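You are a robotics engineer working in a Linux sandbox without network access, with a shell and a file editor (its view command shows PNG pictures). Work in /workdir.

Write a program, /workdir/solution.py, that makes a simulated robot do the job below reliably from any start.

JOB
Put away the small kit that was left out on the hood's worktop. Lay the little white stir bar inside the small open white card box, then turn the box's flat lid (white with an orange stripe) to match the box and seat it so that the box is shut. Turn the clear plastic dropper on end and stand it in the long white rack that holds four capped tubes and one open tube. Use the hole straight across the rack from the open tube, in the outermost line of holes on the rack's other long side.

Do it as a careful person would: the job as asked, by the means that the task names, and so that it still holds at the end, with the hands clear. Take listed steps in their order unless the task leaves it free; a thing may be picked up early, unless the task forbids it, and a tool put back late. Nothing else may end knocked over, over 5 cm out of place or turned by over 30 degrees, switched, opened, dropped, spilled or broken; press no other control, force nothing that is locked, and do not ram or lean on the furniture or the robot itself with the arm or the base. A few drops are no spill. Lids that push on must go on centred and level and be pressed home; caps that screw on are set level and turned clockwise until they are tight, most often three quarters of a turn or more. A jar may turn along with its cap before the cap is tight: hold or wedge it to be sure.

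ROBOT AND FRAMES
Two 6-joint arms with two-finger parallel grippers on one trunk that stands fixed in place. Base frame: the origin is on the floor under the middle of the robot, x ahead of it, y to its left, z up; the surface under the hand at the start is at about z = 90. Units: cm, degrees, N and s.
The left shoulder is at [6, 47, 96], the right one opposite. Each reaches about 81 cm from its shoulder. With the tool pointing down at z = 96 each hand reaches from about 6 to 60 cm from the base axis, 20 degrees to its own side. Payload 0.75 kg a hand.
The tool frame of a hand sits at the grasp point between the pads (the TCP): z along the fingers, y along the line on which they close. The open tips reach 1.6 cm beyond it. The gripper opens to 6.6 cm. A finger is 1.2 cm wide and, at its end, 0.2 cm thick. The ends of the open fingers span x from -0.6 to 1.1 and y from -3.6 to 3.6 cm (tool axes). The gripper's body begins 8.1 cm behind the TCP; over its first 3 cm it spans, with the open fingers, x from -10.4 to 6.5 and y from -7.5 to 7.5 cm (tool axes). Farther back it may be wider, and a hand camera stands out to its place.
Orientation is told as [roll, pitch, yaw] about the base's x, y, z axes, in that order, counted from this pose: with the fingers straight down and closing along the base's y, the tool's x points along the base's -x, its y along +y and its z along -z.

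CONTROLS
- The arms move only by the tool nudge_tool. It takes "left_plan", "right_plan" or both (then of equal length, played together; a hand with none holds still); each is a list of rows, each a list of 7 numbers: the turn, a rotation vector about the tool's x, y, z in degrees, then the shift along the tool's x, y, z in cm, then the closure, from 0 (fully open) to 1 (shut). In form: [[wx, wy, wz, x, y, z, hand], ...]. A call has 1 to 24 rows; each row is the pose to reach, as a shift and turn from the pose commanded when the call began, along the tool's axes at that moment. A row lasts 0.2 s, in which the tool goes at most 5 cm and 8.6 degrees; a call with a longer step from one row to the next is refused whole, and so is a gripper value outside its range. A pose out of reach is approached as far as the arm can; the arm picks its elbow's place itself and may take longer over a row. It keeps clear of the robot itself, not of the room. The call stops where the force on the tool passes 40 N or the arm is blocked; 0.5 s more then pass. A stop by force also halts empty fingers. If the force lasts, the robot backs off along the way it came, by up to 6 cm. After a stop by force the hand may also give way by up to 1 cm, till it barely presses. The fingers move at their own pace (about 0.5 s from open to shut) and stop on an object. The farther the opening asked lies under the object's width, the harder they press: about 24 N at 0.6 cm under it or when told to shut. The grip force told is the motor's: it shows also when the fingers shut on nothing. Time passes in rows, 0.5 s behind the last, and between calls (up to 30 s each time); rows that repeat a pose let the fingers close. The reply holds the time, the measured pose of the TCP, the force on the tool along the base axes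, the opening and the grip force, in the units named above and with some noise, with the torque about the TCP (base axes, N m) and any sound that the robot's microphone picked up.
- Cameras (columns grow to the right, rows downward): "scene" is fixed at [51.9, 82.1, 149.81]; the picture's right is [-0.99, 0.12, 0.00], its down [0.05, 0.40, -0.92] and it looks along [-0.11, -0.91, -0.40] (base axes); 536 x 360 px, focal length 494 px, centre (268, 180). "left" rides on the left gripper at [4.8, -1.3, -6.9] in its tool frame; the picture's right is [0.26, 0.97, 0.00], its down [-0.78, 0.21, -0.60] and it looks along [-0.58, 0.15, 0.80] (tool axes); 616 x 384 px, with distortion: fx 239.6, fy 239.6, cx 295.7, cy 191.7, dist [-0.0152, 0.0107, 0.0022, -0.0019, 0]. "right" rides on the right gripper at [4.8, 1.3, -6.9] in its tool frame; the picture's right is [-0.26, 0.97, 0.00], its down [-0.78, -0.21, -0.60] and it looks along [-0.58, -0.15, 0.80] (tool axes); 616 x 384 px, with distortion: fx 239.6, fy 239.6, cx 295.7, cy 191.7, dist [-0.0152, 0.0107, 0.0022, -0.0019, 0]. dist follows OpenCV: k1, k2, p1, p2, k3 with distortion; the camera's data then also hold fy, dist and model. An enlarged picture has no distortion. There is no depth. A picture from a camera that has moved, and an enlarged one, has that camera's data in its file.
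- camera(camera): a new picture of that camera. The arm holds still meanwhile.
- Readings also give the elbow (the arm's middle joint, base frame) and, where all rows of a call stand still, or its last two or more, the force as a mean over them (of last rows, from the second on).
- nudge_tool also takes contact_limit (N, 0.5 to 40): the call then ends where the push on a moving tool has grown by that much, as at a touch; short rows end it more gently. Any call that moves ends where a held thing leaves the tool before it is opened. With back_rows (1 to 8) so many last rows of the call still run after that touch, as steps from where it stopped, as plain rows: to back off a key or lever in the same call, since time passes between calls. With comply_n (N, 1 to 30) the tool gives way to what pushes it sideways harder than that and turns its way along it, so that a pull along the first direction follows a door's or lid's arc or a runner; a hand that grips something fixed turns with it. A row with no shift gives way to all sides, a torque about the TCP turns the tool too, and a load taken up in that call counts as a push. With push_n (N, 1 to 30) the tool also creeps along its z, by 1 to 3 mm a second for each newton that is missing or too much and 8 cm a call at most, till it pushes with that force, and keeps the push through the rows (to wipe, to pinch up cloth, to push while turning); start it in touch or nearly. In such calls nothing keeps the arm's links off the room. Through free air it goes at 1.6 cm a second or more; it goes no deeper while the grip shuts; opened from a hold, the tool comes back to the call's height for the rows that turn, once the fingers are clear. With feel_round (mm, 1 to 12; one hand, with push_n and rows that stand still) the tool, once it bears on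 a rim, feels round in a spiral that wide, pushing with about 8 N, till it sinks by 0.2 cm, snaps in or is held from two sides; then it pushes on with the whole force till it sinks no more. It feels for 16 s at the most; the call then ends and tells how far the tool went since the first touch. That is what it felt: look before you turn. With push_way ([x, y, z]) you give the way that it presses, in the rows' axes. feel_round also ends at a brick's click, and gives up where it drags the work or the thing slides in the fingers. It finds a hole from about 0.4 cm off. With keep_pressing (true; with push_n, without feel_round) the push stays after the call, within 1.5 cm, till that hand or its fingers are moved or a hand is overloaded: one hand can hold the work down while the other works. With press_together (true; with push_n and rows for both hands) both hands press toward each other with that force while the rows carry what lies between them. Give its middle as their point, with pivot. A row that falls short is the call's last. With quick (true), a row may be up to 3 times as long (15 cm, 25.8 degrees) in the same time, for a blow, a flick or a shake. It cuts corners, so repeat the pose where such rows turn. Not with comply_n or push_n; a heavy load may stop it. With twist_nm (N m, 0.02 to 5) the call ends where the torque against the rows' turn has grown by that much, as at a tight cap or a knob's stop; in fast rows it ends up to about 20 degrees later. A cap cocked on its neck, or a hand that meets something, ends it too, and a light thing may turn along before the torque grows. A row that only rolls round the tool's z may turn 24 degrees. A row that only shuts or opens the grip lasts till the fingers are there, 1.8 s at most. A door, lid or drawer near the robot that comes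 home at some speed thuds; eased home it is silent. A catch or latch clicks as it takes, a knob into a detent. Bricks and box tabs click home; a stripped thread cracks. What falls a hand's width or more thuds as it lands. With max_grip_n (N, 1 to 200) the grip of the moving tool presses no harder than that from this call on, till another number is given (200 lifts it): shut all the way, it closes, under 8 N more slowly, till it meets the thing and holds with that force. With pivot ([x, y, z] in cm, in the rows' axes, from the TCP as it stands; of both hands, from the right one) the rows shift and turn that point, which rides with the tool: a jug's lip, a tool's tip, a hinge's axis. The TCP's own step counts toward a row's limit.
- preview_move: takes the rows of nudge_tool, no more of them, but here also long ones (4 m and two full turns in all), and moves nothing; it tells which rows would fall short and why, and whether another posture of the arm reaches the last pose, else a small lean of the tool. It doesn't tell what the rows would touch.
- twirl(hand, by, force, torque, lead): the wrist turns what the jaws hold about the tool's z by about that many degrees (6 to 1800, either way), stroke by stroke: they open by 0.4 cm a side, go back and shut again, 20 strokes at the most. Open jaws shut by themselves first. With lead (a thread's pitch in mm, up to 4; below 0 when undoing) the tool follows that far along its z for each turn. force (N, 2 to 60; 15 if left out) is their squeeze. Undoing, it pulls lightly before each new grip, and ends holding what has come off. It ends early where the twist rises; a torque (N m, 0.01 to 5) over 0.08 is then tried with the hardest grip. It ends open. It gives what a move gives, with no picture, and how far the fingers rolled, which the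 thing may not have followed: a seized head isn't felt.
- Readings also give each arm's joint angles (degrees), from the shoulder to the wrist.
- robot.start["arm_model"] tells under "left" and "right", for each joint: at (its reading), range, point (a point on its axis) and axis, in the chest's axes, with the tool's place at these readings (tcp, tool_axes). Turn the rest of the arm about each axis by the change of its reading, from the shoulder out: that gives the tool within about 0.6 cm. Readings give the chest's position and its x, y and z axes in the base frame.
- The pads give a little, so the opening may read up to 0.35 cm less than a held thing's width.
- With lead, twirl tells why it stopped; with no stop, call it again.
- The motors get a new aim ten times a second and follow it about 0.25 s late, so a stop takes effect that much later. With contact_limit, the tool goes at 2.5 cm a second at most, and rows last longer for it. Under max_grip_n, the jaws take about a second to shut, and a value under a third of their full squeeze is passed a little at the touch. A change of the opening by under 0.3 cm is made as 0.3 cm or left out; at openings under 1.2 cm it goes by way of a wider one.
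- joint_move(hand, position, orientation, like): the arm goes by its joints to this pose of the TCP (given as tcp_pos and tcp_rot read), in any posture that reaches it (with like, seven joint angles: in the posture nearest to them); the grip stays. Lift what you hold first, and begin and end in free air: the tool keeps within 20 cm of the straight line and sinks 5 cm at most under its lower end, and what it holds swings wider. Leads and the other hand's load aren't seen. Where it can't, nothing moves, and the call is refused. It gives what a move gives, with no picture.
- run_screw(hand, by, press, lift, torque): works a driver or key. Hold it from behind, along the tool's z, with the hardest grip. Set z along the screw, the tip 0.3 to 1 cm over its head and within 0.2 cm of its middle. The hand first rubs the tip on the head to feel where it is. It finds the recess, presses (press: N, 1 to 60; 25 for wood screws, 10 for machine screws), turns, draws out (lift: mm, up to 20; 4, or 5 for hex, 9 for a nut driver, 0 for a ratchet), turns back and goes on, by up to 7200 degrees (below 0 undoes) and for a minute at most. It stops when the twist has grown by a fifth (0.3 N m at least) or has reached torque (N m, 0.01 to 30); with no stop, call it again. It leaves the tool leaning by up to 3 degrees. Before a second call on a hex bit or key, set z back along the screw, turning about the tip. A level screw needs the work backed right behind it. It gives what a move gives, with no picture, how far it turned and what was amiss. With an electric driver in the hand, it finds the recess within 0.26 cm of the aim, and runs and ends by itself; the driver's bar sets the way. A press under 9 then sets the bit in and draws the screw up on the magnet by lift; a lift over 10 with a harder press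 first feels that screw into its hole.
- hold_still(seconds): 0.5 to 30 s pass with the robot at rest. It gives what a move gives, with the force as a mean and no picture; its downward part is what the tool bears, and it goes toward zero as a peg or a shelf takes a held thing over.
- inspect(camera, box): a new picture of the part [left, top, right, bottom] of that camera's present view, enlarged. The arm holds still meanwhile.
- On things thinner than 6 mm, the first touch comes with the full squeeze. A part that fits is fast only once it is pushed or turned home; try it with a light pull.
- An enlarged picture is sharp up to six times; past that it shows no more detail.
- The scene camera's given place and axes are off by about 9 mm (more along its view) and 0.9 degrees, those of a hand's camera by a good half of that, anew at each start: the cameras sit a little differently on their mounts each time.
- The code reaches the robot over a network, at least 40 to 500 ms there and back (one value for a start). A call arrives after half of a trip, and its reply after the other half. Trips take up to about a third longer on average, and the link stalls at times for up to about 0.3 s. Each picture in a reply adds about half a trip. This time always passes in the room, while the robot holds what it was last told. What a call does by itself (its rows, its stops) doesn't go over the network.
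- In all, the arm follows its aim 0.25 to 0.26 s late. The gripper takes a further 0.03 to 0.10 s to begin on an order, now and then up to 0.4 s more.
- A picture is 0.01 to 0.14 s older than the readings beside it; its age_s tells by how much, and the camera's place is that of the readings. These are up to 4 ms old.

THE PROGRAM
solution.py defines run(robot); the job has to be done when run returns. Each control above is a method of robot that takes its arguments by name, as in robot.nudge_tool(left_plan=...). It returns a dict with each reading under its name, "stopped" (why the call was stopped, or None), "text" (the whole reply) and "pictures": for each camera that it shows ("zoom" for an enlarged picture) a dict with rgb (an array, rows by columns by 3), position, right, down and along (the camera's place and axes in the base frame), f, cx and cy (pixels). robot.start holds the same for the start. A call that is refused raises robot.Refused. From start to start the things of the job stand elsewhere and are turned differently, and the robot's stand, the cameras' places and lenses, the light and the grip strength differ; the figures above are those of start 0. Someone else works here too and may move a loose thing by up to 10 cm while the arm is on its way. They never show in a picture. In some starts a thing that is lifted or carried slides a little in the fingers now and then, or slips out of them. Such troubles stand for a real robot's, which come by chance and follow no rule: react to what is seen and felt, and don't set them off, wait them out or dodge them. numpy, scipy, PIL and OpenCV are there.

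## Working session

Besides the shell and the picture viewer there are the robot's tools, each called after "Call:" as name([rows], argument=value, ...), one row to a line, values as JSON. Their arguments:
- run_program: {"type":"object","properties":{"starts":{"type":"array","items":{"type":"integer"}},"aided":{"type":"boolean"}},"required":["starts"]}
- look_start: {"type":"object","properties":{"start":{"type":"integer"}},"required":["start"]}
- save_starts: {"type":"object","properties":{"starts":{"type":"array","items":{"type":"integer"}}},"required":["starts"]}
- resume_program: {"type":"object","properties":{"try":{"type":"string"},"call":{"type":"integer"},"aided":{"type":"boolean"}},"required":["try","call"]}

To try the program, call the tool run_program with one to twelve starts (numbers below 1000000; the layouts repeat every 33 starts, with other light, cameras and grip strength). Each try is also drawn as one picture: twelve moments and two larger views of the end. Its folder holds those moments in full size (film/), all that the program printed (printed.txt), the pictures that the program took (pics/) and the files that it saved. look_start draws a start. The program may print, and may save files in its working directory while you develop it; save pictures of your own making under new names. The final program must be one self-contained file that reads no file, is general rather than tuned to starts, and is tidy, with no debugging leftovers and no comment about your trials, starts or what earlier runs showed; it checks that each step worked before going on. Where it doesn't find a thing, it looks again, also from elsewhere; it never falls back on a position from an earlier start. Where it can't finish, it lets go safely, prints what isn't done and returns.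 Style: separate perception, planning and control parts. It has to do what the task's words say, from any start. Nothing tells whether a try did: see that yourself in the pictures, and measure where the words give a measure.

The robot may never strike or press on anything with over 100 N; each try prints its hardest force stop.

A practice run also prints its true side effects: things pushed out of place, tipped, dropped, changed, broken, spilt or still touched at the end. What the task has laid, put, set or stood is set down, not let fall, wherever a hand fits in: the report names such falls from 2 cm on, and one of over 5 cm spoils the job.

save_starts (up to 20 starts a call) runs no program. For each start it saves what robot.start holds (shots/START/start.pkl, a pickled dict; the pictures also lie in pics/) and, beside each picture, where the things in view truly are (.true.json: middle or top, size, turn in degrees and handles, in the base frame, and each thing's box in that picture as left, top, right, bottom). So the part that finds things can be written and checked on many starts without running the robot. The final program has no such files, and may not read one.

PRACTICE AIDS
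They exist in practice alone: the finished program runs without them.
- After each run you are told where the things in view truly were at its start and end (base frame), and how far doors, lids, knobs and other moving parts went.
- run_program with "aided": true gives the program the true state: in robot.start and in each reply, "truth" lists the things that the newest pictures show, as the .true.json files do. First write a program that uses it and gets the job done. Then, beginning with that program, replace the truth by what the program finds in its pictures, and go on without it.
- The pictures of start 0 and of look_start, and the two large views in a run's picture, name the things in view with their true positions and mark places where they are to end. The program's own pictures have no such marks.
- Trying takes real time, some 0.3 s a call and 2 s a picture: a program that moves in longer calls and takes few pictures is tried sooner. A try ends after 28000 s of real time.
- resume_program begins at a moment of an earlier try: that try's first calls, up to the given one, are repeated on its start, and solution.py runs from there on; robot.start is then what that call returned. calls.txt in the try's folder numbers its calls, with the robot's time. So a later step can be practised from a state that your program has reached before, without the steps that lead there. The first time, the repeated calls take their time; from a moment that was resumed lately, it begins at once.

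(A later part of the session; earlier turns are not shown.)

```bash
cd /workdir; cat src/p0_head.py src/p1_geometry.py src/p2_picture.py
```

```text
import copy
from typing import NamedTuple

import cv2
import numpy as np
from scipy.sparse.csgraph import dijkstra
from scipy.spatial.transform import Rotation


class Trouble(Exception):
    """A step did not go as planned."""


class Missing(Trouble):
    """A thing was not found, though it was looked for all over."""
# ----------------------------------------------------------------------------------------------
# Geometry (cm and degrees; poses are 4 x 4 matrices, and most functions take stacks of them)
# ----------------------------------------------------------------------------------------------

X, Y, UP = np.eye(3)
TABLE = 90.0
DOWN = np.diag([-1.0, 1.0, -1.0])       # the tool's axes with the fingers straight down
TIPS = np.array([0.3, 0.0, 1.6])        # the point between the fingertips, in the tool's frame
FULL_OPENING = 6.6


def unit(v):
    v = np.asarray(v, float)
    return v / np.maximum(np.linalg.norm(v, axis=-1, keepdims=True), 1e-9)


def pose(rotation=None, position=(0.0, 0.0, 0.0)):
    rotation = np.eye(3) if rotation is None else np.asarray(rotation, float)
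    position = np.asarray(position, float)
    out = np.zeros(np.broadcast_shapes(rotation.shape[:-2], position.shape[:-1]) + (4, 4))
    out[..., :3, :3], out[..., :3, 3], out[..., 3, 3] = rotation, position, 1.0
    return out


def turn(axis, angle):
    """Rotation about the x (0), y (1) or z (2) axis."""
    angle = np.radians(angle)
    out = np.zeros(np.shape(angle) + (3, 3))
    i, j = (axis + 1) % 3, (axis + 2) % 3
    out[..., axis, axis] = 1.0
    out[..., i, i] = out[..., j, j] = np.cos(angle)
    out[..., j, i] = np.sin(angle)
    out[..., i, j] = -np.sin(angle)
    return out


def from_rotvec(vector):
    vector = np.asarray(vector, float)
    matrices = Rotation.from_rotvec(np.radians(vector).reshape(-1, 3)).as_matrix()
    return matrices.reshape(vector.shape[:-1] + (3, 3))


def to_rotvec(rotation):
    vectors = Rotation.from_matrix(np.reshape(rotation, (-1, 3, 3))).as_rotvec()
    return np.degrees(vectors).reshape(np.shape(rotation)[:-2] + (3,))


def inverse(T):
    back = np.swapaxes(T[..., :3, :3], -1, -2)
    return pose(back, -(back @ T[..., :3, 3:])[..., 0])


def apply(T, points):
    return np.asarray(points, float) @ np.swapaxes(T[..., :3, :3], -1, -2) + (
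        T[..., None, :3, 3] if T.ndim > 2 else T[:3, 3])


def displaced(T, twist):
    """T shifted by twist[:3] and turned about its own origin by twist[3:], in base axes."""
    twist = np.asarray(twist, float)
    return pose(from_rotvec(twist[..., 3:]) @ T[..., :3, :3], T[..., :3, 3] + twist[..., :3])


def shifted(T, shift):
    return pose(T[..., :3, :3], T[..., :3, 3] + shift)


def difference(A, B):
    """The twist that displaces B to A."""
    rotation = A[..., :3, :3] @ np.swapaxes(B[..., :3, :3], -1, -2)
    return np.concatenate([A[..., :3, 3] - B[..., :3, 3], to_rotvec(rotation)], -1)


def heading(vector):
    return np.degrees(np.arctan2(vector[..., 1], vector[..., 0]))


def tilt(T):
    return np.degrees(np.arccos(np.clip(T[..., 2, 2], -1, 1)))


def wrap(angle, period=360.0):
    return (angle + period / 2) % period - period / 2


def grid(*ranges):
    """All combinations of the given values, one to a row."""
    return np.stack(np.meshgrid(*ranges, indexing="ij"), -1).reshape(-1, len(ranges)).astype(float)


class Kinematics:
    """One arm: waist, shoulder, elbow and a spherical wrist, with the right arm's signs."""

    JOINTS = [0, 1, 3, 4, 5, 6]

    def __init__(self, start, side):
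        model = start["arm_model"][side]
        at, point, axis, limits = (np.array(model[key], float)[self.JOINTS]
                                   for key in ("at", "point", "axis", "range"))
        upper, fore, hand = point[2] - point[1], point[4] - point[2], model["tcp"] - point[4]
        self.side = side
        self.shoulder = point[1] + np.round(start["chest position"], 1)
        self.lengths = np.linalg.norm([upper, fore, hand], axis=1)
        self.signs = np.sign([axis[0, 2], 1, 1, axis[3] @ fore, 1, axis[5] @ hand])
        self.limits = np.sort(limits * self.signs[:, None], axis=1)
        outward = turn(2, at[0] * self.signs[0])[:, 0]
        self.crank = np.degrees(np.arctan2(upper @ outward, upper[2])) - at[1]

    def joints(self, reading):
        return np.array(reading[self.side + "_joint angles"], float)[self.JOINTS] * self.signs

    def chain(self, q):
        """The elbow's place, the forearm's pose at the wrist, and the tool's pose."""
        q = np.asarray(q, float)
        waist = turn(2, q[..., 0])
        elbow = self.shoulder + self.lengths[0] * (waist @ turn(1, q[..., 1] + self.crank))[..., 2]
        fore = waist @ turn(1, q[..., 1] + q[..., 2]) @ turn(2, q[..., 3])
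        wrist = elbow + self.lengths[1] * fore[..., 2]
        tool = fore @ turn(1, q[..., 4]) @ turn(2, q[..., 5])
        return elbow, pose(fore, wrist), pose(tool, wrist + self.lengths[2] * tool[..., 2])

    def forward(self, q):
        return self.chain(q)[2]

    def solve(self, T, flip=False):
        """Joint angles, elbow up, for tool poses; NaN where they are out of reach."""
        upper, fore, hand = self.lengths
        wrist = T[..., :3, 3] - hand * T[..., :3, 2] - self.shoulder
        cosine = ((wrist ** 2).sum(-1) - upper ** 2 - fore ** 2) / (2 * upper * fore)
        bend = np.arccos(np.where(abs(cosine) < 1, cosine, np.nan))
        lean = (np.arctan2(np.hypot(wrist[..., 0], wrist[..., 1]), wrist[..., 2])
                - np.arctan2(fore * np.sin(bend), upper + fore * np.cos(bend)))
        q = [heading(wrist), np.degrees(lean) - self.crank, np.degrees(bend) + self.crank]
        M = np.swapaxes(turn(2, q[0]) @ turn(1, q[1] + q[2]), -1, -2) @ T[..., :3, :3]
        s = -1.0 if flip else 1.0
        q += [np.degrees(np.arctan2(s * M[..., 1, 2], s * M[..., 0, 2])),
              s * np.degrees(np.arccos(np.clip(M[..., 2, 2], -1, 1))),
              np.degrees(np.arctan2(s * M[..., 2, 1], -s * M[..., 2, 0]))]
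        return np.stack(q, -1)

    def gravity(self, q):
        """The links' weight as a torque on each joint (N m, roughly)."""
        elbow, fore, tool = self.chain(q)
        wrist = fore[..., :3, 3]
        side = turn(2, np.asarray(q)[..., 0])[..., 1]
        weights = [(8.0, (self.shoulder + elbow) / 2), (7.5, (elbow + wrist) / 2),
                   (9.0, (wrist + tool[..., :3, 3]) / 2)]
        joints = [(self.shoulder, side, 0), (elbow, side, 1),
                  (wrist, fore[..., :3, 2], 2), (wrist, fore[..., :3, 1], 2)]
        torques = [sum((np.cross(at - origin, -w * UP) * axis).sum(-1) for w, at in weights[first:])
                   for origin, axis, first in joints]
        none = np.zeros_like(torques[0])
        return np.stack([none, *torques, none], -1) / 100
# ----------------------------------------------------------------------------------------------
# Perception 1: pictures, and straight edges in them
# ----------------------------------------------------------------------------------------------

NOWHERE = -3e4


class Picture:
    """One picture with its lens. `told` is the camera's pose as read, `pose` the best estimate."""

    def __init__(self, data):
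        self.rgb = data["rgb"].astype(np.float32)
        self.height, self.width = self.rgb.shape[:2]
        self.focal = np.array([data["f"], data.get("fy", data["f"])], float)
        self.centre = np.array([data["cx"], data["cy"]], float) - 0.5
        self.distortion = np.array(data.get("dist", np.zeros(5)), float)
        axes = np.stack([data["right"], data["down"], data["along"]], 1)
        self.told = pose(Rotation.from_matrix(axes).as_matrix(), data["position"])
        self.pose = self.told
        self.view = None
        self.channels = {}
        dark = self.channel("bright") < 0.4 * np.percentile(self.channel("bright"), 80)
        dark = (dark & (np.ptp(self.rgb, axis=2) < 40)).astype(np.uint8)
        dark = cv2.morphologyEx(dark, cv2.MORPH_OPEN, np.ones((5, 5)))
        self.free = 1.0 - cv2.dilate(dark, np.ones((5, 5))).astype(np.float32)

    def without(self, clouds):
        """A copy in which the outlines of these point clouds count as hidden."""
        other = copy.copy(self)
        other.free = self.free.copy()
        for cloud in clouds:
            pixels = self.project(cloud)
            pixels = pixels[pixels[:, 0] > NOWHERE]
            if len(pixels) > 2:
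                cv2.fillConvexPoly(other.free, cv2.convexHull(np.rint(pixels).astype(np.int32)), 0)
        return other

    @property
    def eye(self):
        return self.pose[:3, 3]

    def channel(self, name):
        if name not in self.channels:
            r, g, b = cv2.split(cv2.GaussianBlur(self.rgb, (0, 0), 0.7))
            self.channels[name] = {
                "bright": lambda: (r + g + b) / 3,
                "warm": lambda: (r + g) / 2 - b,
                "pale": lambda: (r + g + b) / 3 + 2 * ((r + g) / 2 - b),
                "orange": lambda: np.minimum(r - b, 2.5 * (g - b)),
                "red": lambda: r - np.maximum(g, b),
                "blue": lambda: b - np.maximum(r, g),
                "cyan": lambda: np.minimum(g, b) - r,
            }[name]()
        return self.channels[name]

    def plane(self, points):
        """Points of the room on the camera's ideal image plane."""
        local = (np.asarray(points, float) - self.eye) @ self.pose[:3, :3]
        return local[..., :2] / np.where(local[..., 2:] > 0.5, local[..., 2:], np.nan)

    def pixel(self, plane):
        k1, k2, p1, p2, k3 = self.distortion
        x, y = plane[..., 0], plane[..., 1]
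        r2 = x * x + y * y
        gain = 1 + r2 * (k1 + r2 * (k2 + r2 * k3))
        bent = np.stack([x * gain + 2 * p1 * x * y + p2 * (r2 + 2 * x * x),
                         y * gain + p1 * (r2 + 2 * y * y) + 2 * p2 * x * y], -1)
        return np.where(r2[..., None] < 6, bent * self.focal + self.centre, NOWHERE)

    def unbend(self, pixels):
        lens = np.array([[self.focal[0], 0, self.centre[0]], [0, self.focal[1], self.centre[1]],
                         [0, 0, 1]])
        pixels = np.asarray(pixels, float)
        return cv2.undistortPoints(pixels.reshape(-1, 1, 2), lens,
                                   self.distortion).reshape(pixels.shape)

    def project(self, points):
        return self.pixel(self.plane(points))

    def rays(self, plane):
        return unit(np.concatenate([plane, np.ones_like(plane[..., :1])], -1) @ self.pose[:3, :3].T)

    def at_height(self, pixels, height):
        """Where the pixels' rays meet a level plane; NaN for those that do not go down."""
        rays = self.rays(self.unbend(pixels))
        fall = np.where(rays[..., 2:] < -0.05, rays[..., 2:], np.nan)
        return self.eye + rays * (height - self.eye[2]) / fall

    def scale(self, points):
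        """Pixels to the cm at these points."""
        depth = (np.asarray(points, float) - self.eye) @ self.pose[:3, 2]
        return self.focal[0] / np.maximum(depth, 0.5)

    def sample(self, image, pixels, outside=None):
        flat = np.reshape(pixels, (-1, 2)).astype(np.float32)
        count = len(flat)
        flat = np.resize(flat, (-(-count // 1024), 1024, 2))
        border = cv2.BORDER_REPLICATE if outside is None else cv2.BORDER_CONSTANT
        values = cv2.remap(image, flat, None, cv2.INTER_LINEAR, borderMode=border,
                           borderValue=outside or 0)
        return values.ravel()[:count].reshape(np.shape(pixels)[:-1])

    def shows(self, points):
        """Which points lie inside the picture and not behind the dark parts of the robot."""
        return self.sample(self.free, self.project(points), outside=0) > 0.99


class Edge(NamedTuple):
    """A straight edge of a model: the channel falls from `inside` of it to `outside`."""
    start: np.ndarray
    end: np.ndarray
    outward: np.ndarray
    channel: str = "bright"
    slack: float = 0.02
    ridge: float = 0.0
    reach: float = 1.0

    def moved(self, T):
        return self._replace(start=apply(T, self.start), end=apply(T, self.end),
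                             outward=T[:3, :3] @ self.outward)


class Marks(NamedTuple):
    """Measurements: each point is seen on the image line through `seen` across `normal`."""
    points: np.ndarray
    seen: np.ndarray
    normal: np.ndarray
    sigma: np.ndarray

    @staticmethod
    def join(parts):
        empty = Marks(np.zeros((0, 3)), np.zeros((0, 2)), np.zeros((0, 2)), np.zeros(0))
        return Marks(*map(np.concatenate, zip(empty, *parts)))

    def moved(self, T):
        return self._replace(points=apply(T, self.points))

    def residuals(self, camera, T):
        """Misfit in sigmas, and its derivative by a twist of the thing about its origin."""
        world = apply(T, self.points)
        local = (world - camera[:3, 3]) @ camera[:3, :3]
        plane = local[:, :2] / local[:, 2:]
        slope = np.c_[self.normal, -(self.normal * plane).sum(1)] / local[:, 2:]
        slope = slope @ camera[:3, :3].T / self.sigma[:, None]
        misfit = ((plane - self.seen) * self.normal).sum(1) / self.sigma
        return misfit, np.c_[slope, np.radians(np.cross(world - T[:3, 3], slope))]


def edge_samples(picture, edge, count):
    """Points along an edge, their places on the image plane, and its outward normal there."""
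    points = edge.start + np.linspace(0.06, 0.94, count)[:, None] * (edge.end - edge.start)
    plane = picture.plane(points)
    along = unit(plane[-1] - plane[0])
    normal = np.array([along[1], -along[0]])
    middle = points[count // 2]
    outward = picture.plane(middle + 0.05 * edge.outward) - picture.plane(middle)
    return points, plane, normal * (1.0 if normal @ outward >= 0 else -1.0)


def measure_edge(picture, edge, reach, masked=True):
    """Find an edge within `reach` pixels of where it is expected: (Marks, contrast) or None."""
    count, step, focal = 24, 0.5, picture.focal[0]
    points, plane, normal = edge_samples(picture, edge, count)
    if not np.isfinite(plane).all() or np.linalg.norm(plane[-1] - plane[0]) * focal < 1:
        return None
    scale = picture.scale(points).mean()
    arm = max(2, round(edge.ridge * scale / step)) if edge.ridge else 2
    span = int(np.ceil(reach / step)) + 1
    offsets = np.arange(-span - arm, span + arm + 1) * step
    across = plane[:, None] + offsets[:, None] / focal * normal
    spacing = (plane[1] - plane[0]) / 3
    pixels = picture.pixel(across + np.arange(-1, 2)[:, None, None, None] * spacing)
    profile = picture.sample(picture.channel(edge.channel), pixels).mean(0)
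    before, here, after = profile[:, :-2 * arm], profile[:, arm:-arm], profile[:, 2 * arm:]
    response = here - (before + after) / 2 if edge.ridge else before - after
    mask = picture.free if masked else np.ones_like(picture.free)
    usable = picture.sample(mask, pixels[1][:, arm:-arm], outside=0) > 0.99
    if usable.any(1).sum() < 6:
        return None
    response = np.where(usable, response, 0.0)

    # The line with the most support, then each sample's own peak beside that line.
    where = np.linspace(0, 1, count)
    ends = grid(np.arange(1, 2 * span), np.arange(1, 2 * span))
    ends = ends[abs(ends[:, 0] - ends[:, 1]) <= max(4, span)]
    lines = np.rint(ends[:, :1] + (ends[:, 1:] - ends[:, :1]) * where).astype(int)
    support = np.sqrt(np.maximum(response, 0))[np.arange(count), lines].sum(1)
    line = lines[np.argmax(support * (1 - 0.15 * ((ends - span) ** 2).mean(1) / span ** 2))]
    rows = np.arange(count)[:, None]
    near = np.clip(line[:, None] + np.arange(-2, 3), 1, 2 * span - 1)
    peak = near[rows[:, 0], response[rows, near].argmax(1)]
    low, top, high = response[rows, peak[:, None] + np.arange(-1, 2)].T
    good = usable[rows, peak[:, None] + np.arange(-1, 2)].all(1)
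    good &= (top >= np.maximum(low, high)) & (top > 1.5)
    if good.sum() < 6:
        return None
    good &= top > 0.3 * np.median(top[good])
    found = (peak - span + 0.5 * (low - high) / np.minimum(low - 2 * top + high, -1e-3)) * step
    basis = np.c_[np.ones(count), (plane - plane[0]) @ unit(plane[-1] - plane[0]) * focal]
    for limit in (1.0, 0.7, 0.7):
        if good.sum() < max(6, 0.45 * usable.any(1).sum()):
            return None
        fitted = basis @ np.linalg.lstsq(basis[good], found[good], rcond=None)[0]
        good &= abs(found - fitted) < limit
    if good.sum() < 5:
        return None
    kept = np.flatnonzero(good)
    kept = kept[[len(kept) // 8, -1 - len(kept) // 8]]
    scatter = np.std((found - fitted)[good])
    sigma = np.hypot(np.hypot(0.12, 0.5 * scatter), edge.slack * scale) / focal
    marks = Marks(points[kept], plane[kept] + fitted[kept, None] / focal * normal,
                  np.tile(normal, (2, 1)), np.full(2, sigma))
    return marks, float(np.median(top[good]))


def blobs(picture, channel, level, least):
    """Connected patches of a colour, each as an array of pixels."""
    mask = (picture.channel(channel) > level).astype(np.uint8)
    count, labels, stats, _ = cv2.connectedComponentsWithStats(mask)
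    return [np.argwhere(labels == i)[:, ::-1].astype(float)
            for i in range(1, count) if stats[i, cv2.CC_STAT_AREA] >= least]


def fit_pose(sights, T, sigma, axes=np.eye(3)):
    """The pose near T that suits the (marks, camera) pairs; `sigma` is its freedom in `axes`."""
    freedom = np.kron(np.eye(2), axes) * np.asarray(sigma, float)
    x = np.zeros(6)
    for soft in (20.0, 8.0, 3.0, 2.0, 2.0):
        misfit, slope = map(np.concatenate, zip(*(marks.residuals(camera, displaced(T, freedom @ x))
                                                  for marks, camera in sights)))
        slope = slope @ freedom
        weight = 1 / (1 + (misfit / soft) ** 2)
        x -= np.linalg.solve(slope.T @ (slope * weight[:, None]) + np.eye(6),
                             slope.T @ (misfit * weight) + x)
    return displaced(T, freedom @ x)
```

```bash
cd /workdir; cat src/p3_shapes.py
```

```text
# ----------------------------------------------------------------------------------------------
# Perception 2: what the things look like, and how they are found and measured in one picture
# ----------------------------------------------------------------------------------------------

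def flat(x, y, yaw, lift=0.0):
    """The pose of a thing that lies level, its underside `lift` above the worktop."""
    return pose(turn(2, yaw), np.stack(np.broadcast_arrays(x, y, TABLE + lift), -1))


def levelled(T, lift=0.0):
    return flat(*T[:2, 3], heading(T[:, 0]), lift)


def row(start, end, count=4):
    return np.linspace(start, end, count)


def ring(radius, first=0.0, last=330.0, count=12):
    return radius * turn(2, np.linspace(first, last, count))[:, :2, 0]


def sides(length, width):
    """The four sides of a rectangle: middle, half the side as a vector, outward direction."""
    return [(out * np.dot(abs(out), [length, width, 0]) / 2,
             np.cross(UP, out) * np.dot(abs(out), [width, length, 0]) / 2, out)
            for out in (X, Y, -X, -Y)]


class Solid(NamedTuple):
    """An upright block, its sides rounded out by a radius that runs from its foot to its top."""
    foot: np.ndarray
    size: tuple
    radius: tuple = (0.0, 0.0)
    margin: float = 0.0

    def distance(self, points):
        local = (points - self.foot[:3, 3]) @ self.foot[:3, :3]
        beyond = abs(local[..., :2]) - np.array(self.size[:2]) / 2
        side = (np.linalg.norm(np.maximum(beyond, 0), axis=-1) + np.minimum(beyond.max(-1), 0)
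                - np.interp(local[..., 2], [0, self.size[2]], self.radius))
        over = local[..., 2] - self.size[2]
        return (np.hypot(np.maximum(side, 0), np.maximum(over, 0))
                + np.minimum(np.maximum(side, over), 0) - self.margin)

    def cloud(self, spacing=3.0):
        steps = [np.linspace(0, 1, 2 + int(s / spacing)) for s in self.size]
        points = (grid(*steps) - [0.5, 0.5, 0]) * self.size
        if max(self.radius):
            radii = np.interp(points[:, 2], [0, self.size[2]], self.radius)[:, None, None]
            points = points[:, None] + radii * np.c_[ring(1.0), np.zeros(12)]
        return apply(self.foot, points.reshape(-1, 3))


def block(T, x, y, z, radius=(0.0, 0.0), margin=0.0):
    """The solid that spans these ranges of frame T."""
    return Solid(T @ pose(None, [np.mean(x), np.mean(y), z[0]]), tuple(np.ptp([x, y, z], axis=1)),
                 radius, margin)


class Probe(NamedTuple):
    """On a level plane through a thing, `inner` points outdo `outer` ones by about `contrast`."""
    channel: str
    height: float
    inner: np.ndarray
    outer: np.ndarray
    contrast: float
    least: float = 0.0
    weight: float = 1.0

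    def vote(self, inner, outer):
        excess = inner - outer - self.least
        return excess / (abs(excess) + self.contrast)

    def points(self):
        level = np.r_[self.inner, self.outer]
        return np.c_[level, np.full(len(level), self.height)]


def side_probes(length, width, inset, outset, channel, height, contrast, centre=(0.0, 0.0)):
    """Probes along the sides of a rectangle, two to a long side."""
    probes = []
    for middle, half, out in sides(length, width):
        for part in ([(-0.8, -0.1), (0.1, 0.8)] if out[1] else [(-0.5, 0.5)]):
            line = (middle + row(*part)[:, None] * half)[:, :2] + centre
            probes.append(Probe(channel, height, line - inset * out[:2], line + outset * out[:2],
                                contrast))
    return probes


class Shape:
    """A thing's looks. Its frame lies in the middle of its underside, x along its length."""
    name, size, period, probes = "", (0.0, 0.0, 0.0), 180.0, []
    yaw_step, play, sure, lead = 5.0, 0.0, 0.45, np.zeros(3)

    def edges(self, eye):
        return []

    def corners(self):
        length, width, height = self.size
        return grid([-length / 2, length / 2], [-width / 2, width / 2], [0, height])

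    def solids(self, T):
        return [Solid(T, self.size, margin=0.2)]

    def cloud(self):
        return np.concatenate([solid.cloud(1.2) for solid in self.solids(np.eye(4))])


class Lid(Shape):
    name, size, period = "lid", (7.2, 4.2, 0.3), 360.0
    STRIPE, STRIPE_AT = (6.4, 1.0), 1.3
    probes = (side_probes(*STRIPE, 0.45, 0.7, "orange", 0.3, 25, (0, STRIPE_AT))
              + [p for p in side_probes(*size[:2], 0.45, 0.7, "bright", 0.3, 15)
                 if p.inner[:, 1].min() < 1])

    def edges(self, eye):
        top = self.size[2] * UP
        edges = [Edge(middle - half + top + self.STRIPE_AT * Y,
                      middle + half + top + self.STRIPE_AT * Y, out, "orange")
                 for middle, half, out in sides(*self.STRIPE)]
        for middle, half, out in sides(*self.size[:2]):
            seen = max(0.0, unit(eye - middle) @ out)
            level = top / 2 if seen else top
            edges.append(Edge(middle - 0.9 * half + level, middle + 0.9 * half + level, out,
                              slack=0.02 + 0.15 * seen))
        return edges


class Box(Shape):
    name, size = "box", (7.0, 4.0, 2.7)
    WALL = 0.3
    RIM = np.concatenate([
        middle + row(-0.8, 0.8, 7 + 6 * abs(int(out[1])))[:, None, None] * half + np.outer([0, -0.4, 0.45], out)
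        for middle, half, out in sides(6.7, 3.7)]) + size[2] * UP
    probes = (side_probes(6.7, 3.7, 0.0, 0.6, "bright", 2.7, 10)
              + side_probes(6.7, 3.7, 0.0, -0.5, "bright", 2.7, 10))

    def edges(self, eye):
        top, edges = self.size[2] * UP, []
        faces = [(eye - middle) @ out > 0 for middle, _, out in sides(*self.size[:2])]
        for i, (middle, half, out) in enumerate(sides(*self.size[:2])):
            inner = middle - self.WALL * out + top
            edges.append(Edge(inner - 0.7 * half, inner + 0.7 * half, -out, slack=0.04))
            if unit(eye - middle) @ out > 0.25:
                edges.append(Edge(middle - 0.8 * half, middle + 0.8 * half, out, slack=0.08))
            elif not faces[i]:
                edges.append(Edge(middle - 0.8 * half + top, middle + 0.8 * half + top, out))
            if faces[i] != faces[(i + 1) % 4]:
                corner = middle + half
                away = unit(np.cross(UP, corner - eye))
                edges.append(Edge(corner + 0.25 * top, corner + 0.9 * top,
                                  away * np.sign(away @ (out + unit(half))), slack=0.06))
        return edges

    def rim_vote(self, picture, T):
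        """How much the visible part of the open rim stands out near pose T; None if too little shows."""
        shifts = grid(row(-0.4, 0.4, 9), row(-0.4, 0.4, 9), [0])
        points = apply(T, self.RIM + shifts[:, None, None])
        shown = picture.shows(points).all((0, 2))
        bright = picture.sample(picture.channel("bright"), picture.project(points))[:, shown]
        excess = bright[..., 0] - bright[..., 1:].max(-1)
        return np.mean(excess / (abs(excess) + 10), axis=1).max() if shown.sum() >= 4 else None

    def content(self, picture, T):
        """The area (cm2) of the opening in which something shows nearly as bright as the rim."""
        opening = grid(row(-3.0, 3.0, 41), row(-1.5, 1.5, 21), [self.size[2]])
        inside, rim = (picture.sample(picture.channel("bright"), picture.project(apply(T, points)))
                       for points in (opening, self.RIM[:, 0]))
        return 18.0 * np.mean(inside > 0.35 * np.median(inside) + 0.65 * np.median(rim))


class Rod(Shape):
    """A round thing about the x of its `axis` frame, with straight stretches and round ends."""
    axis, channel, stretches, ends = np.eye(4), "bright", [], []

    def edges(self, eye):
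        eye, edges = apply(inverse(self.axis), eye), []
        across = unit(np.cross(X, eye))
        for start, end, radius in self.stretches:
            edges += [Edge(start * X + radius * out, end * X + radius * out, out, self.channel, 0.04)
                      for out in (across, -across)]
        for place, radius in self.ends:
            out = unit(np.cross(across, place * X - eye))
            out *= np.sign(out[0] * place)
            tip = place * X + radius * out
            half = max(0.1, 0.35 * radius) * across
            edges.append(Edge(tip - half, tip + half, out, self.channel, 0.08, reach=2.0))
        return [edge.moved(self.axis) for edge in edges]


class Bar(Rod):
    name, size, axis = "stir bar", (3.8, 1.0, 1.0), pose(None, 0.5 * UP)
    stretches, ends = [(-1.3, 1.3, 0.5)], [(-1.4, 0.5), (1.4, 0.5)]
    probes = [Probe("bright", 0.5, row((s * 1.0, 0), (s * 1.5, 0), 2),
                    row((s * 2.6, -0.3), (s * 2.6, 0.3), 3), 35, weight=2) for s in (-1, 1)] + [
        Probe("bright", 0.5, row((x - 0.4, 0), (x + 0.4, 0), 3),
              row((x - 0.4, y), (x + 0.4, y), 3), 35) for x in (-1.1, 0, 1.1) for y in (-1.05, 1.05)]


class Dropper(Rod):
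    """Its tip lies toward +x."""
    name, size, period, channel = "dropper", (15.5, 1.3, 1.3), 360.0, "pale"
    axis, yaw_step, play = pose(turn(1, 1.7), 0.53 * UP), 2.5, 3.5
    stretches = [(-6.6, -4.2, 0.64), (-2.6, 0.0, 0.35), (0.0, 1.8, 0.32), (1.8, 3.6, 0.28),
                 (3.6, 5.4, 0.23), (5.4, 7.2, 0.18)]
    ends, TIP = [(-7.1, 0.6), (7.55, 0.15)], 7.7
    lead = apply(axis, TIP * X)
    probes = [Probe("pale", 0.55, row((start, s * inner), (end, s * inner), 6),
                    row((start, s * outer), (end, s * outer), 6), 10)
              for start, end, inner, outer in [(-7.0, -5.6, 0.4, 1.2), (-5.4, -4.0, 0.4, 1.2),
                                               (-2.8, -0.2, 0.1, 0.8), (0.0, 2.6, 0.1, 0.8),
                                               (2.8, 4.8, 0.0, 0.65), (5.0, 7.0, 0.0, 0.55)]
              for s in (-1, 1)]
    probes += [Probe("pale", 0.55, row((-7.1, -0.3), (-7.1, 0.3)), row((-8.4, -0.3), (-8.4, 0.3)), 10),
               Probe("pale", 0.55, row((6.4, 0), (7.2, 0)), row((8.1, 0), (8.9, 0)), 6),
               Probe("pale", 0.55, grid([-4.6, -4.2], [-0.5, 0.5]), grid([-2.6, -2.2], [-0.6, 0.6]), 6)]

    def solids(self, T):
        return [block(T, (-7.75, -3.2), (-0.65, 0.65), (0, 1.4), margin=0.2),
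                block(T, (-3.2, 7.75), (-0.4, 0.4), (0, 1.0), margin=0.2)]


class Rack(Shape):
    """The line of holes with the tubes lies toward +y."""
    name, size, period, yaw_step, sure = "rack", (23.6, 8.3, 5.2), 360.0, 4.0, 0.55
    PITCH, FLOOR, CAPS = 1.9, 0.5, {7: "red", 8: "blue", 9: "blue", 10: "red"}

    def __init__(self):
        self.probes, self.wires = [], []
        for column, colour in self.CAPS.items():
            cap = self.hole(column, 3)[:2]
            for first in (0, 180):
                inner = cap + ring(0.55, first, first + 135, 4)
                if colour == "red":
                    probe = Probe(colour, 9.9, inner, cap + ring(1.6, first + 20, first + 160, 4), 10, 30, 4)
                else:
                    probe = Probe(colour, 9.9, inner, np.array([self.hole(c, 3)[:2] for c in (7, 10)]), 60)
                self.probes.append(probe)
        top = self.size[2] - 0.05
        for column in np.arange(2.5, 10):
            self.wires.append(Edge(self.hole(column, -0.4, top), self.hole(column, 2.4, top), X,
                                   slack=0.05, ridge=0.3))
        for line, first in grid([-0.5, 0.5, 1.5, 2.5], [2.5, 6.0]):
            self.wires.append(Edge(self.hole(first, line, top), self.hole(first + 3.5, line, top), Y,
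                                   slack=0.07, ridge=0.3))
        for wire in self.wires[::2] + self.wires[9::2]:
            line, beside = row(wire.start, wire.end, 5)[:, :2], 0.45 * wire.outward[:2]
            self.probes.append(Probe("bright", top, line, np.r_[line - beside, line + beside], 20))

    def hole(self, column, line, height=0.0):
        return np.array([(column - 5.5) * self.PITCH, (line - 1.5) * self.PITCH, height])

    def edges(self, eye):
        return self.wires

    def corners(self):
        return np.r_[grid([-6, 10], [-4.2, 4.2], [5.2]), grid([0, 10], [3.8], [10.6])]

    def solids(self, T):
        return [Solid(T, self.size, margin=0.3), block(T, (-2, 10), (1.9, 3.8), (0, 10.6), margin=0.8)]

    def tubes(self, picture, T):
        """For each uncapped hole in the tubes' line, how much a pale upright band stands in it."""
        found = np.zeros(12)
        for column in set(range(12)) - set(self.CAPS):
            axis = apply(T, row(self.hole(column, 3, 5.4), self.hole(column, 3, 8.2), 12))
            points = axis + np.array([-0.95, -0.3, 0, 0.3, 0.95])[:, None, None] * T[:3, 0]
            facing = unit(np.cross(UP, picture.eye - axis[0])) @ T[:3, 0]
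            if facing > 0.8 and picture.shows(points).all():
                pale = picture.sample(picture.channel("pale"), picture.project(points))
                found[column] = np.mean(np.tanh((pale[1:4].mean(0) - pale[[0, 4]].max(0)) / 30))
        return found


class Hood:
    """The hood's fixtures, placed by the flask of cyan liquid that stands on the hotplate."""
    WORK = np.array([[-15.0, 7.0], [15.0, 46.0]])
    LIQUID = np.concatenate([np.c_[ring(radius, 0, 350, 36), np.full(36, height)]
                             for radius, height in [(6.3, 10.3), (4.3, 18.7)]])

    def __init__(self, T, doubt):
        self.pose, self.doubt = T, doubt

    @classmethod
    def likeness(cls, picture, T):
        """The area (cm2) of the flask's outline that is cyan, less the area that is not."""
        pixels = picture.project(apply(T, cls.LIQUID))
        pixels = pixels[pixels[:, 0] > NOWHERE]
        if len(pixels) < 3:
            return 0.0
        inside = np.zeros_like(picture.free, np.uint8)
        cv2.fillConvexPoly(inside, cv2.convexHull(np.rint(16 * pixels).astype(np.int32)), 1, shift=4)
        inside = (inside > 0) & (picture.free > 0)
        votes = np.clip((picture.channel("cyan")[inside] - 15) / 12, -0.7, 1)
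        return votes.sum() / picture.scale(T[:3, 3] + 14 * UP) ** 2

    @classmethod
    def find(cls, pictures, doubt, near=None):
        """The hood as these pictures show it, or None."""
        def support(T):
            return sum(cls.likeness(picture, T) for picture in pictures)

        starts = [] if near is None else [near]
        for picture in pictures if near is None else []:
            for blob in blobs(picture, "cyan", 30, 200):
                x, y, _ = picture.at_height(blob.mean(0), TABLE + 14)
                starts += [flat(x, y, 0.0)] if 25 < x < 65 and abs(y) < 80 else []
        fits = []
        for T in starts:
            for step in (3, 3, 1.5, 1.5, 0.7, 0.7, 0.3, 0.3):
                T = max(shifted(T, step * grid([0, -1, 1], [0, -1, 1], [0])), key=support)
            fits.append(T)
        best = max(fits, key=support, default=None)
        return cls(best, doubt) if fits and support(best) > 30 else None

    def area(self):
        return self.pose[:2, 3] + self.WORK

    def patches(self, with_rack):
        """Parts of the worktop, each as points, that one picture apiece can cover."""
        parts = [((-14, -1), (10, 25)), ((-14, -1), (25, 40)), ((-2, 11), (25, 40)), ((-2, 11), (10, 25))]
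        patches = [grid(np.linspace(*x, 3), np.linspace(*y, 3), [0]) for x, y in parts]
        patches += [grid([14, 22], [11, 18, 25], [5, 10])] if with_rack else []
        return [apply(self.pose, patch) for patch in patches]

    def blanket(self, far, height):
        """A layer over the work area that stands for things not yet found."""
        return block(self.pose, (self.WORK[0, 0], far), self.WORK[:, 1], (0, height))

    def fixtures(self):
        """Hotplate, flask, thermometer and stand, then the hood's post and its sill."""
        T, axis = self.pose, (0, 0)
        return [block(T, (-15.1, 8.7), (-7.9, 7.5), (0, 7.8), margin=0.8),
                block(T, axis, axis, (0, 10), (7.6, 7.6), 0.8),
                block(T, axis, axis, (10, 13), (6.6, 6.6), 1.2),
                block(T, axis, axis, (13, 25), (6.6, 2.2), 1.5),
                block(T, axis, axis, (25, 42), (2.2, 2.2), 1.5),
                block(T, (0, 9), (-1.5, 1.5), (33, 42), margin=1.5),
                block(T, (7.5, 7.5), axis, (0, 50), (0.8, 0.8), 1.5),
                block(T, (-19.4, -16.0), (40.5, 43.4), (0, 90), margin=1.5),
                block(T, (-23, -16), (-20, 60), (0, 0.6))]

    def solids(self):
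        """The fixtures, and the other apparatus behind the rack and to both sides of the work."""
        T = self.pose
        others = [block(T, (24, 50), (-60, 100), (0, 80), margin=1.0),
                  block(T, (-16, 30), (-42, -19), (0, 36)),
                  block(T, (10, 30), (48, 100), (0, 16), margin=1.0)]
        return [s._replace(margin=s.margin + self.doubt) for s in self.fixtures() + others]


LID, BOX, BAR, DROPPER, RACK = Lid(), Box(), Bar(), Dropper(), Rack()


def share_shown(picture, shape, T):
    """The share of the shape's probes that the picture shows."""
    return np.average([picture.shows(apply(T, probe.points())).all() for probe in shape.probes],
                      weights=[probe.weight for probe in shape.probes])


class Match(NamedTuple):
    """A place for a shape, the share of its probes that are in view there, and their mean vote."""
    pose: np.ndarray
    seen: float
    score: float


def spot(picture, shape, area, yaws, lift=0.0, handicap=None, benefit=0.1, step=0.15):
    """The best Match within `area` (two corners); a hidden probe's vote is `benefit`."""
    reach = int(np.ceil(max(np.linalg.norm(p.outer, axis=1).max() for p in shape.probes) / step)) + 1
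    xs, ys = (low + step * np.arange(-reach, (high - low) / step + reach + 1)
              for low, high in np.transpose(area))
    floor = np.stack(np.meshgrid(xs, ys, indexing="ij"), -1)
    inside = np.s_[reach:-reach, reach:-reach]
    planes = {}
    for channel, height in {(p.channel, p.height) for p in shape.probes}:
        pixels = picture.project(np.dstack([floor, np.full(floor.shape[:2], TABLE + lift + height)]))
        values = cv2.GaussianBlur(picture.sample(picture.channel(channel), pixels), (0, 0), 0.6)
        planes[channel, height] = np.where(picture.sample(picture.free, pixels, 0) > 0.99, values,
                                           np.float32(np.nan))
    rows, columns = floor[inside].shape[:2]
    handicap = 0.0 if handicap is None else handicap(floor[inside])

    def mean(plane, points):
        return sum(plane[i:i + rows, j:j + columns]
                   for i, j in reach + np.rint(points / step).astype(int)) / len(points)

    best, match, count = -np.inf, None, sum(probe.weight for probe in shape.probes)
    for yaw in yaws:
        back, total, seen = turn(2, yaw)[:2, :2].T, 0.0, 0.0
        for probe in shape.probes:
            plane = planes[probe.channel, probe.height]
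            vote = probe.weight * probe.vote(mean(plane, probe.inner @ back), mean(plane, probe.outer @ back))
            shown = np.isfinite(vote)
            total, seen = total + np.where(shown, vote, 0), seen + np.float32(probe.weight) * shown
        merit = (total + benefit * (count - seen)) / count - handicap
        i = np.unravel_index(merit.argmax(), merit.shape)
        if merit[i] > best:
            best = merit[i]
            match = Match(flat(*floor[inside][i], yaw, lift), seen[i] / count, total[i] / max(seen[i], 1))
    return match


def spot_near(picture, shape, T, slack, sweep=10.0):
    """The best Match within `slack` cm and `sweep` degrees of pose T."""
    centre, slack = T[:2, 3], max(slack, shape.play)
    yaws = heading(T[:, 0]) + np.linspace(-sweep, sweep, 1 + 2 * round(2 * sweep / shape.yaw_step))
    return spot(picture, shape, [centre - slack, centre + slack], yaws, T[2, 3] - TABLE,
                lambda xy: 0.04 * ((xy - centre) ** 2).sum(-1) / slack ** 2, benefit=0.6)


def measure(picture, shape, T, reach):
    """Marks, in the shape's frame, of those edges that show within `reach` cm of pose T."""
    pixels = max(1.5, reach * float(picture.scale(T[:3, 3])))
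    found = [measure_edge(picture, edge.moved(T), pixels * edge.reach)
             for edge in shape.edges(apply(inverse(T), picture.eye))]
    return Marks.join([f[0] for f in found if f]).moved(inverse(T))


def trace(pictures, shape, T, freedom, reaches, axes=np.eye(3)):
    """Measure the shape's edges near pose T, refitting T after each pass: (last marks, pose)."""
    marks, first = None, T
    for reach in reaches:
        marks = [measure(picture, shape, T, reach) for picture in pictures]
        T = fit_pose(list(zip(marks, (picture.pose for picture in pictures))), first, freedom, axes)
    return marks, T


def scores(picture, shape, poses):
    """The mean vote of the shape's probes at each of these poses; a hidden probe's vote is small."""
    votes = []
    for probe in shape.probes:
        pixels = picture.project(apply(poses, probe.points()))
        inner, outer = np.hsplit(picture.sample(picture.channel(probe.channel), pixels), [len(probe.inner)])
        shown = (picture.sample(picture.free, pixels, outside=0) > 0.99).all(1)
        votes.append(np.where(shown, probe.vote(inner.mean(1), outer.mean(1)), 0.25))
    return np.average(votes, axis=0, weights=[probe.weight for probe in shape.probes])


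def tumbled(pictures, shape, T):
    """The pose near T, free in all six ways, in which the pictures best show the shape."""
    rng = np.random.default_rng(0)
    for spread in np.geomspace(1, 0.12, 12):
        twists = spread * rng.normal(0, [0.7, 0.7, 0.7, 14, 14, 7], (500, 6))
        poses = displaced(T, np.r_[np.zeros((1, 6)), twists])
        sunk = np.maximum(TABLE - apply(poses, shape.corners())[..., 2].min(1), 0)
        T = poses[np.argmax(np.mean([scores(p, shape, poses) for p in pictures], axis=0) - 0.2 * sunk)]
    return trace(pictures, shape, T, [1, 1, 1, 12, 12, 8], (0.6, 0.4, 0.25, 0.15))[1]


def centred(held, pinched):
    """A held thing's pose in the tool's frame, once the fingers have drawn this point between them."""
    across = held[:3, np.argmax(abs(held[1, :2]))]
    axis = np.cross(across, Y * np.sign(across[1]))
    rotation = from_rotvec(np.degrees(axis[2]) * UP) @ held[:3, :3]
    return pose(rotation, apply(held, pinched) * [1, 0, 1] - rotation @ pinched)


def trace_held_lid(picture, held):
    """The lid's pose between the fingers, near `held`; the picture is placed in the tool's frame."""
    x, z, pitch = grid(row(-0.9, 0.9, 7), row(-0.6, 0.6, 5), row(-24, 24, 9)).T
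    slid = pose(turn(1, pitch), TIPS + np.c_[x, 0 * x, z]) @ pose(None, -TIPS) @ held
    change = x ** 2 + z ** 2 + (pitch / 15) ** 2
    likeliest = slid[np.argmax(scores(picture, LID, slid) - 0.05 * change)]
    fits = np.array([trace([picture], LID, T, [0.3, 0.03, 0.2, 0.5, 3.0, 1.0], (0.4, 0.25, 0.15))[1]
                     for T in (held, likeliest)])
    T = fits[np.argmax(scores(picture, LID, fits) - [0.0, 0.1])]
    print("held", difference(T, held).round(2), scores(picture, LID, fits))
    return T


def trace_held_dropper(picture, held):
    """The same for the dropper, of which the camera can only tell how it sits sideways."""
    along = held[:3, 0]
    axes = np.stack([along, unit(np.cross(np.cross(along, Y), along)), unit(np.cross(along, Y))], 1)
    T = trace([picture], DROPPER, held, [0.01, 0.1, 0.01, 0.01, 0.01, 2.5], (0.4, 0.25, 0.15), axes)[1]
    print("held", (difference(T, held).reshape(2, 3) @ axes).ravel().round(2), scores(picture, DROPPER, np.array([held, T])))
    return T


def finger_edges(opening):
    """The straight parts of the open fingers' outlines, in the tool's frame."""
    edges = []
    for s in (-1, 1):
        back, front, outer, back_root, outer_root = (
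            np.array([x, s * (opening / 2 + y), z]) for x, y, z in
            [(-0.19, 0, 1.6), (0.8, 0, 1.6), (0.8, 0.19, 1.6), (-1.43, 0.34, -2), (1.33, 1.31, -1)])
        edges += [Edge(back, back_root, X, slack=0.005), Edge(back, front, -UP, slack=0.005),
                  Edge(outer, outer_root, -X, slack=0.005)]
    return edges


def trace_fingers(picture, mount, opening, search):
    """Marks of the fingers in the tool's frame; with `search` the mount may be a cm or two off."""
    placed, picture.pose, edges = picture.pose, mount, finger_edges(opening)
    zoom = picture.focal[0] / 240
    if search:
        shifts, support = grid(*[np.arange(-45, 46, 1.5) / 240] * 2), 0.0
        shade = np.log(picture.channel("bright") + 20)
        for edge in edges:
            _, plane, normal = edge_samples(picture, edge, 12)
            beside, on = (picture.sample(shade, picture.pixel(plane + shifts[:, None] + s * normal))
                          for s in (-0.01, 0.01))
            support = support + np.clip(beside - on, 0, 0.7).sum(1)
        picture.pose = shifted(mount, -9.5 * mount[:3, :2] @ shifts[support.argmax()])
    for reach in (12, 6, 3, 2) if search else (3,):
        found = [measure_edge(picture, edge, reach * zoom, masked=False) for edge in edges]
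        marks = Marks.join([f[0] for f in found if f and f[1] > 10])
        tool = fit_pose([(marks, mount)], mount @ inverse(picture.pose), [1, 1, 1, 0.3, 0.3, 0.3])
        picture.pose = inverse(tool) @ mount
    picture.pose = placed
    return marks
```

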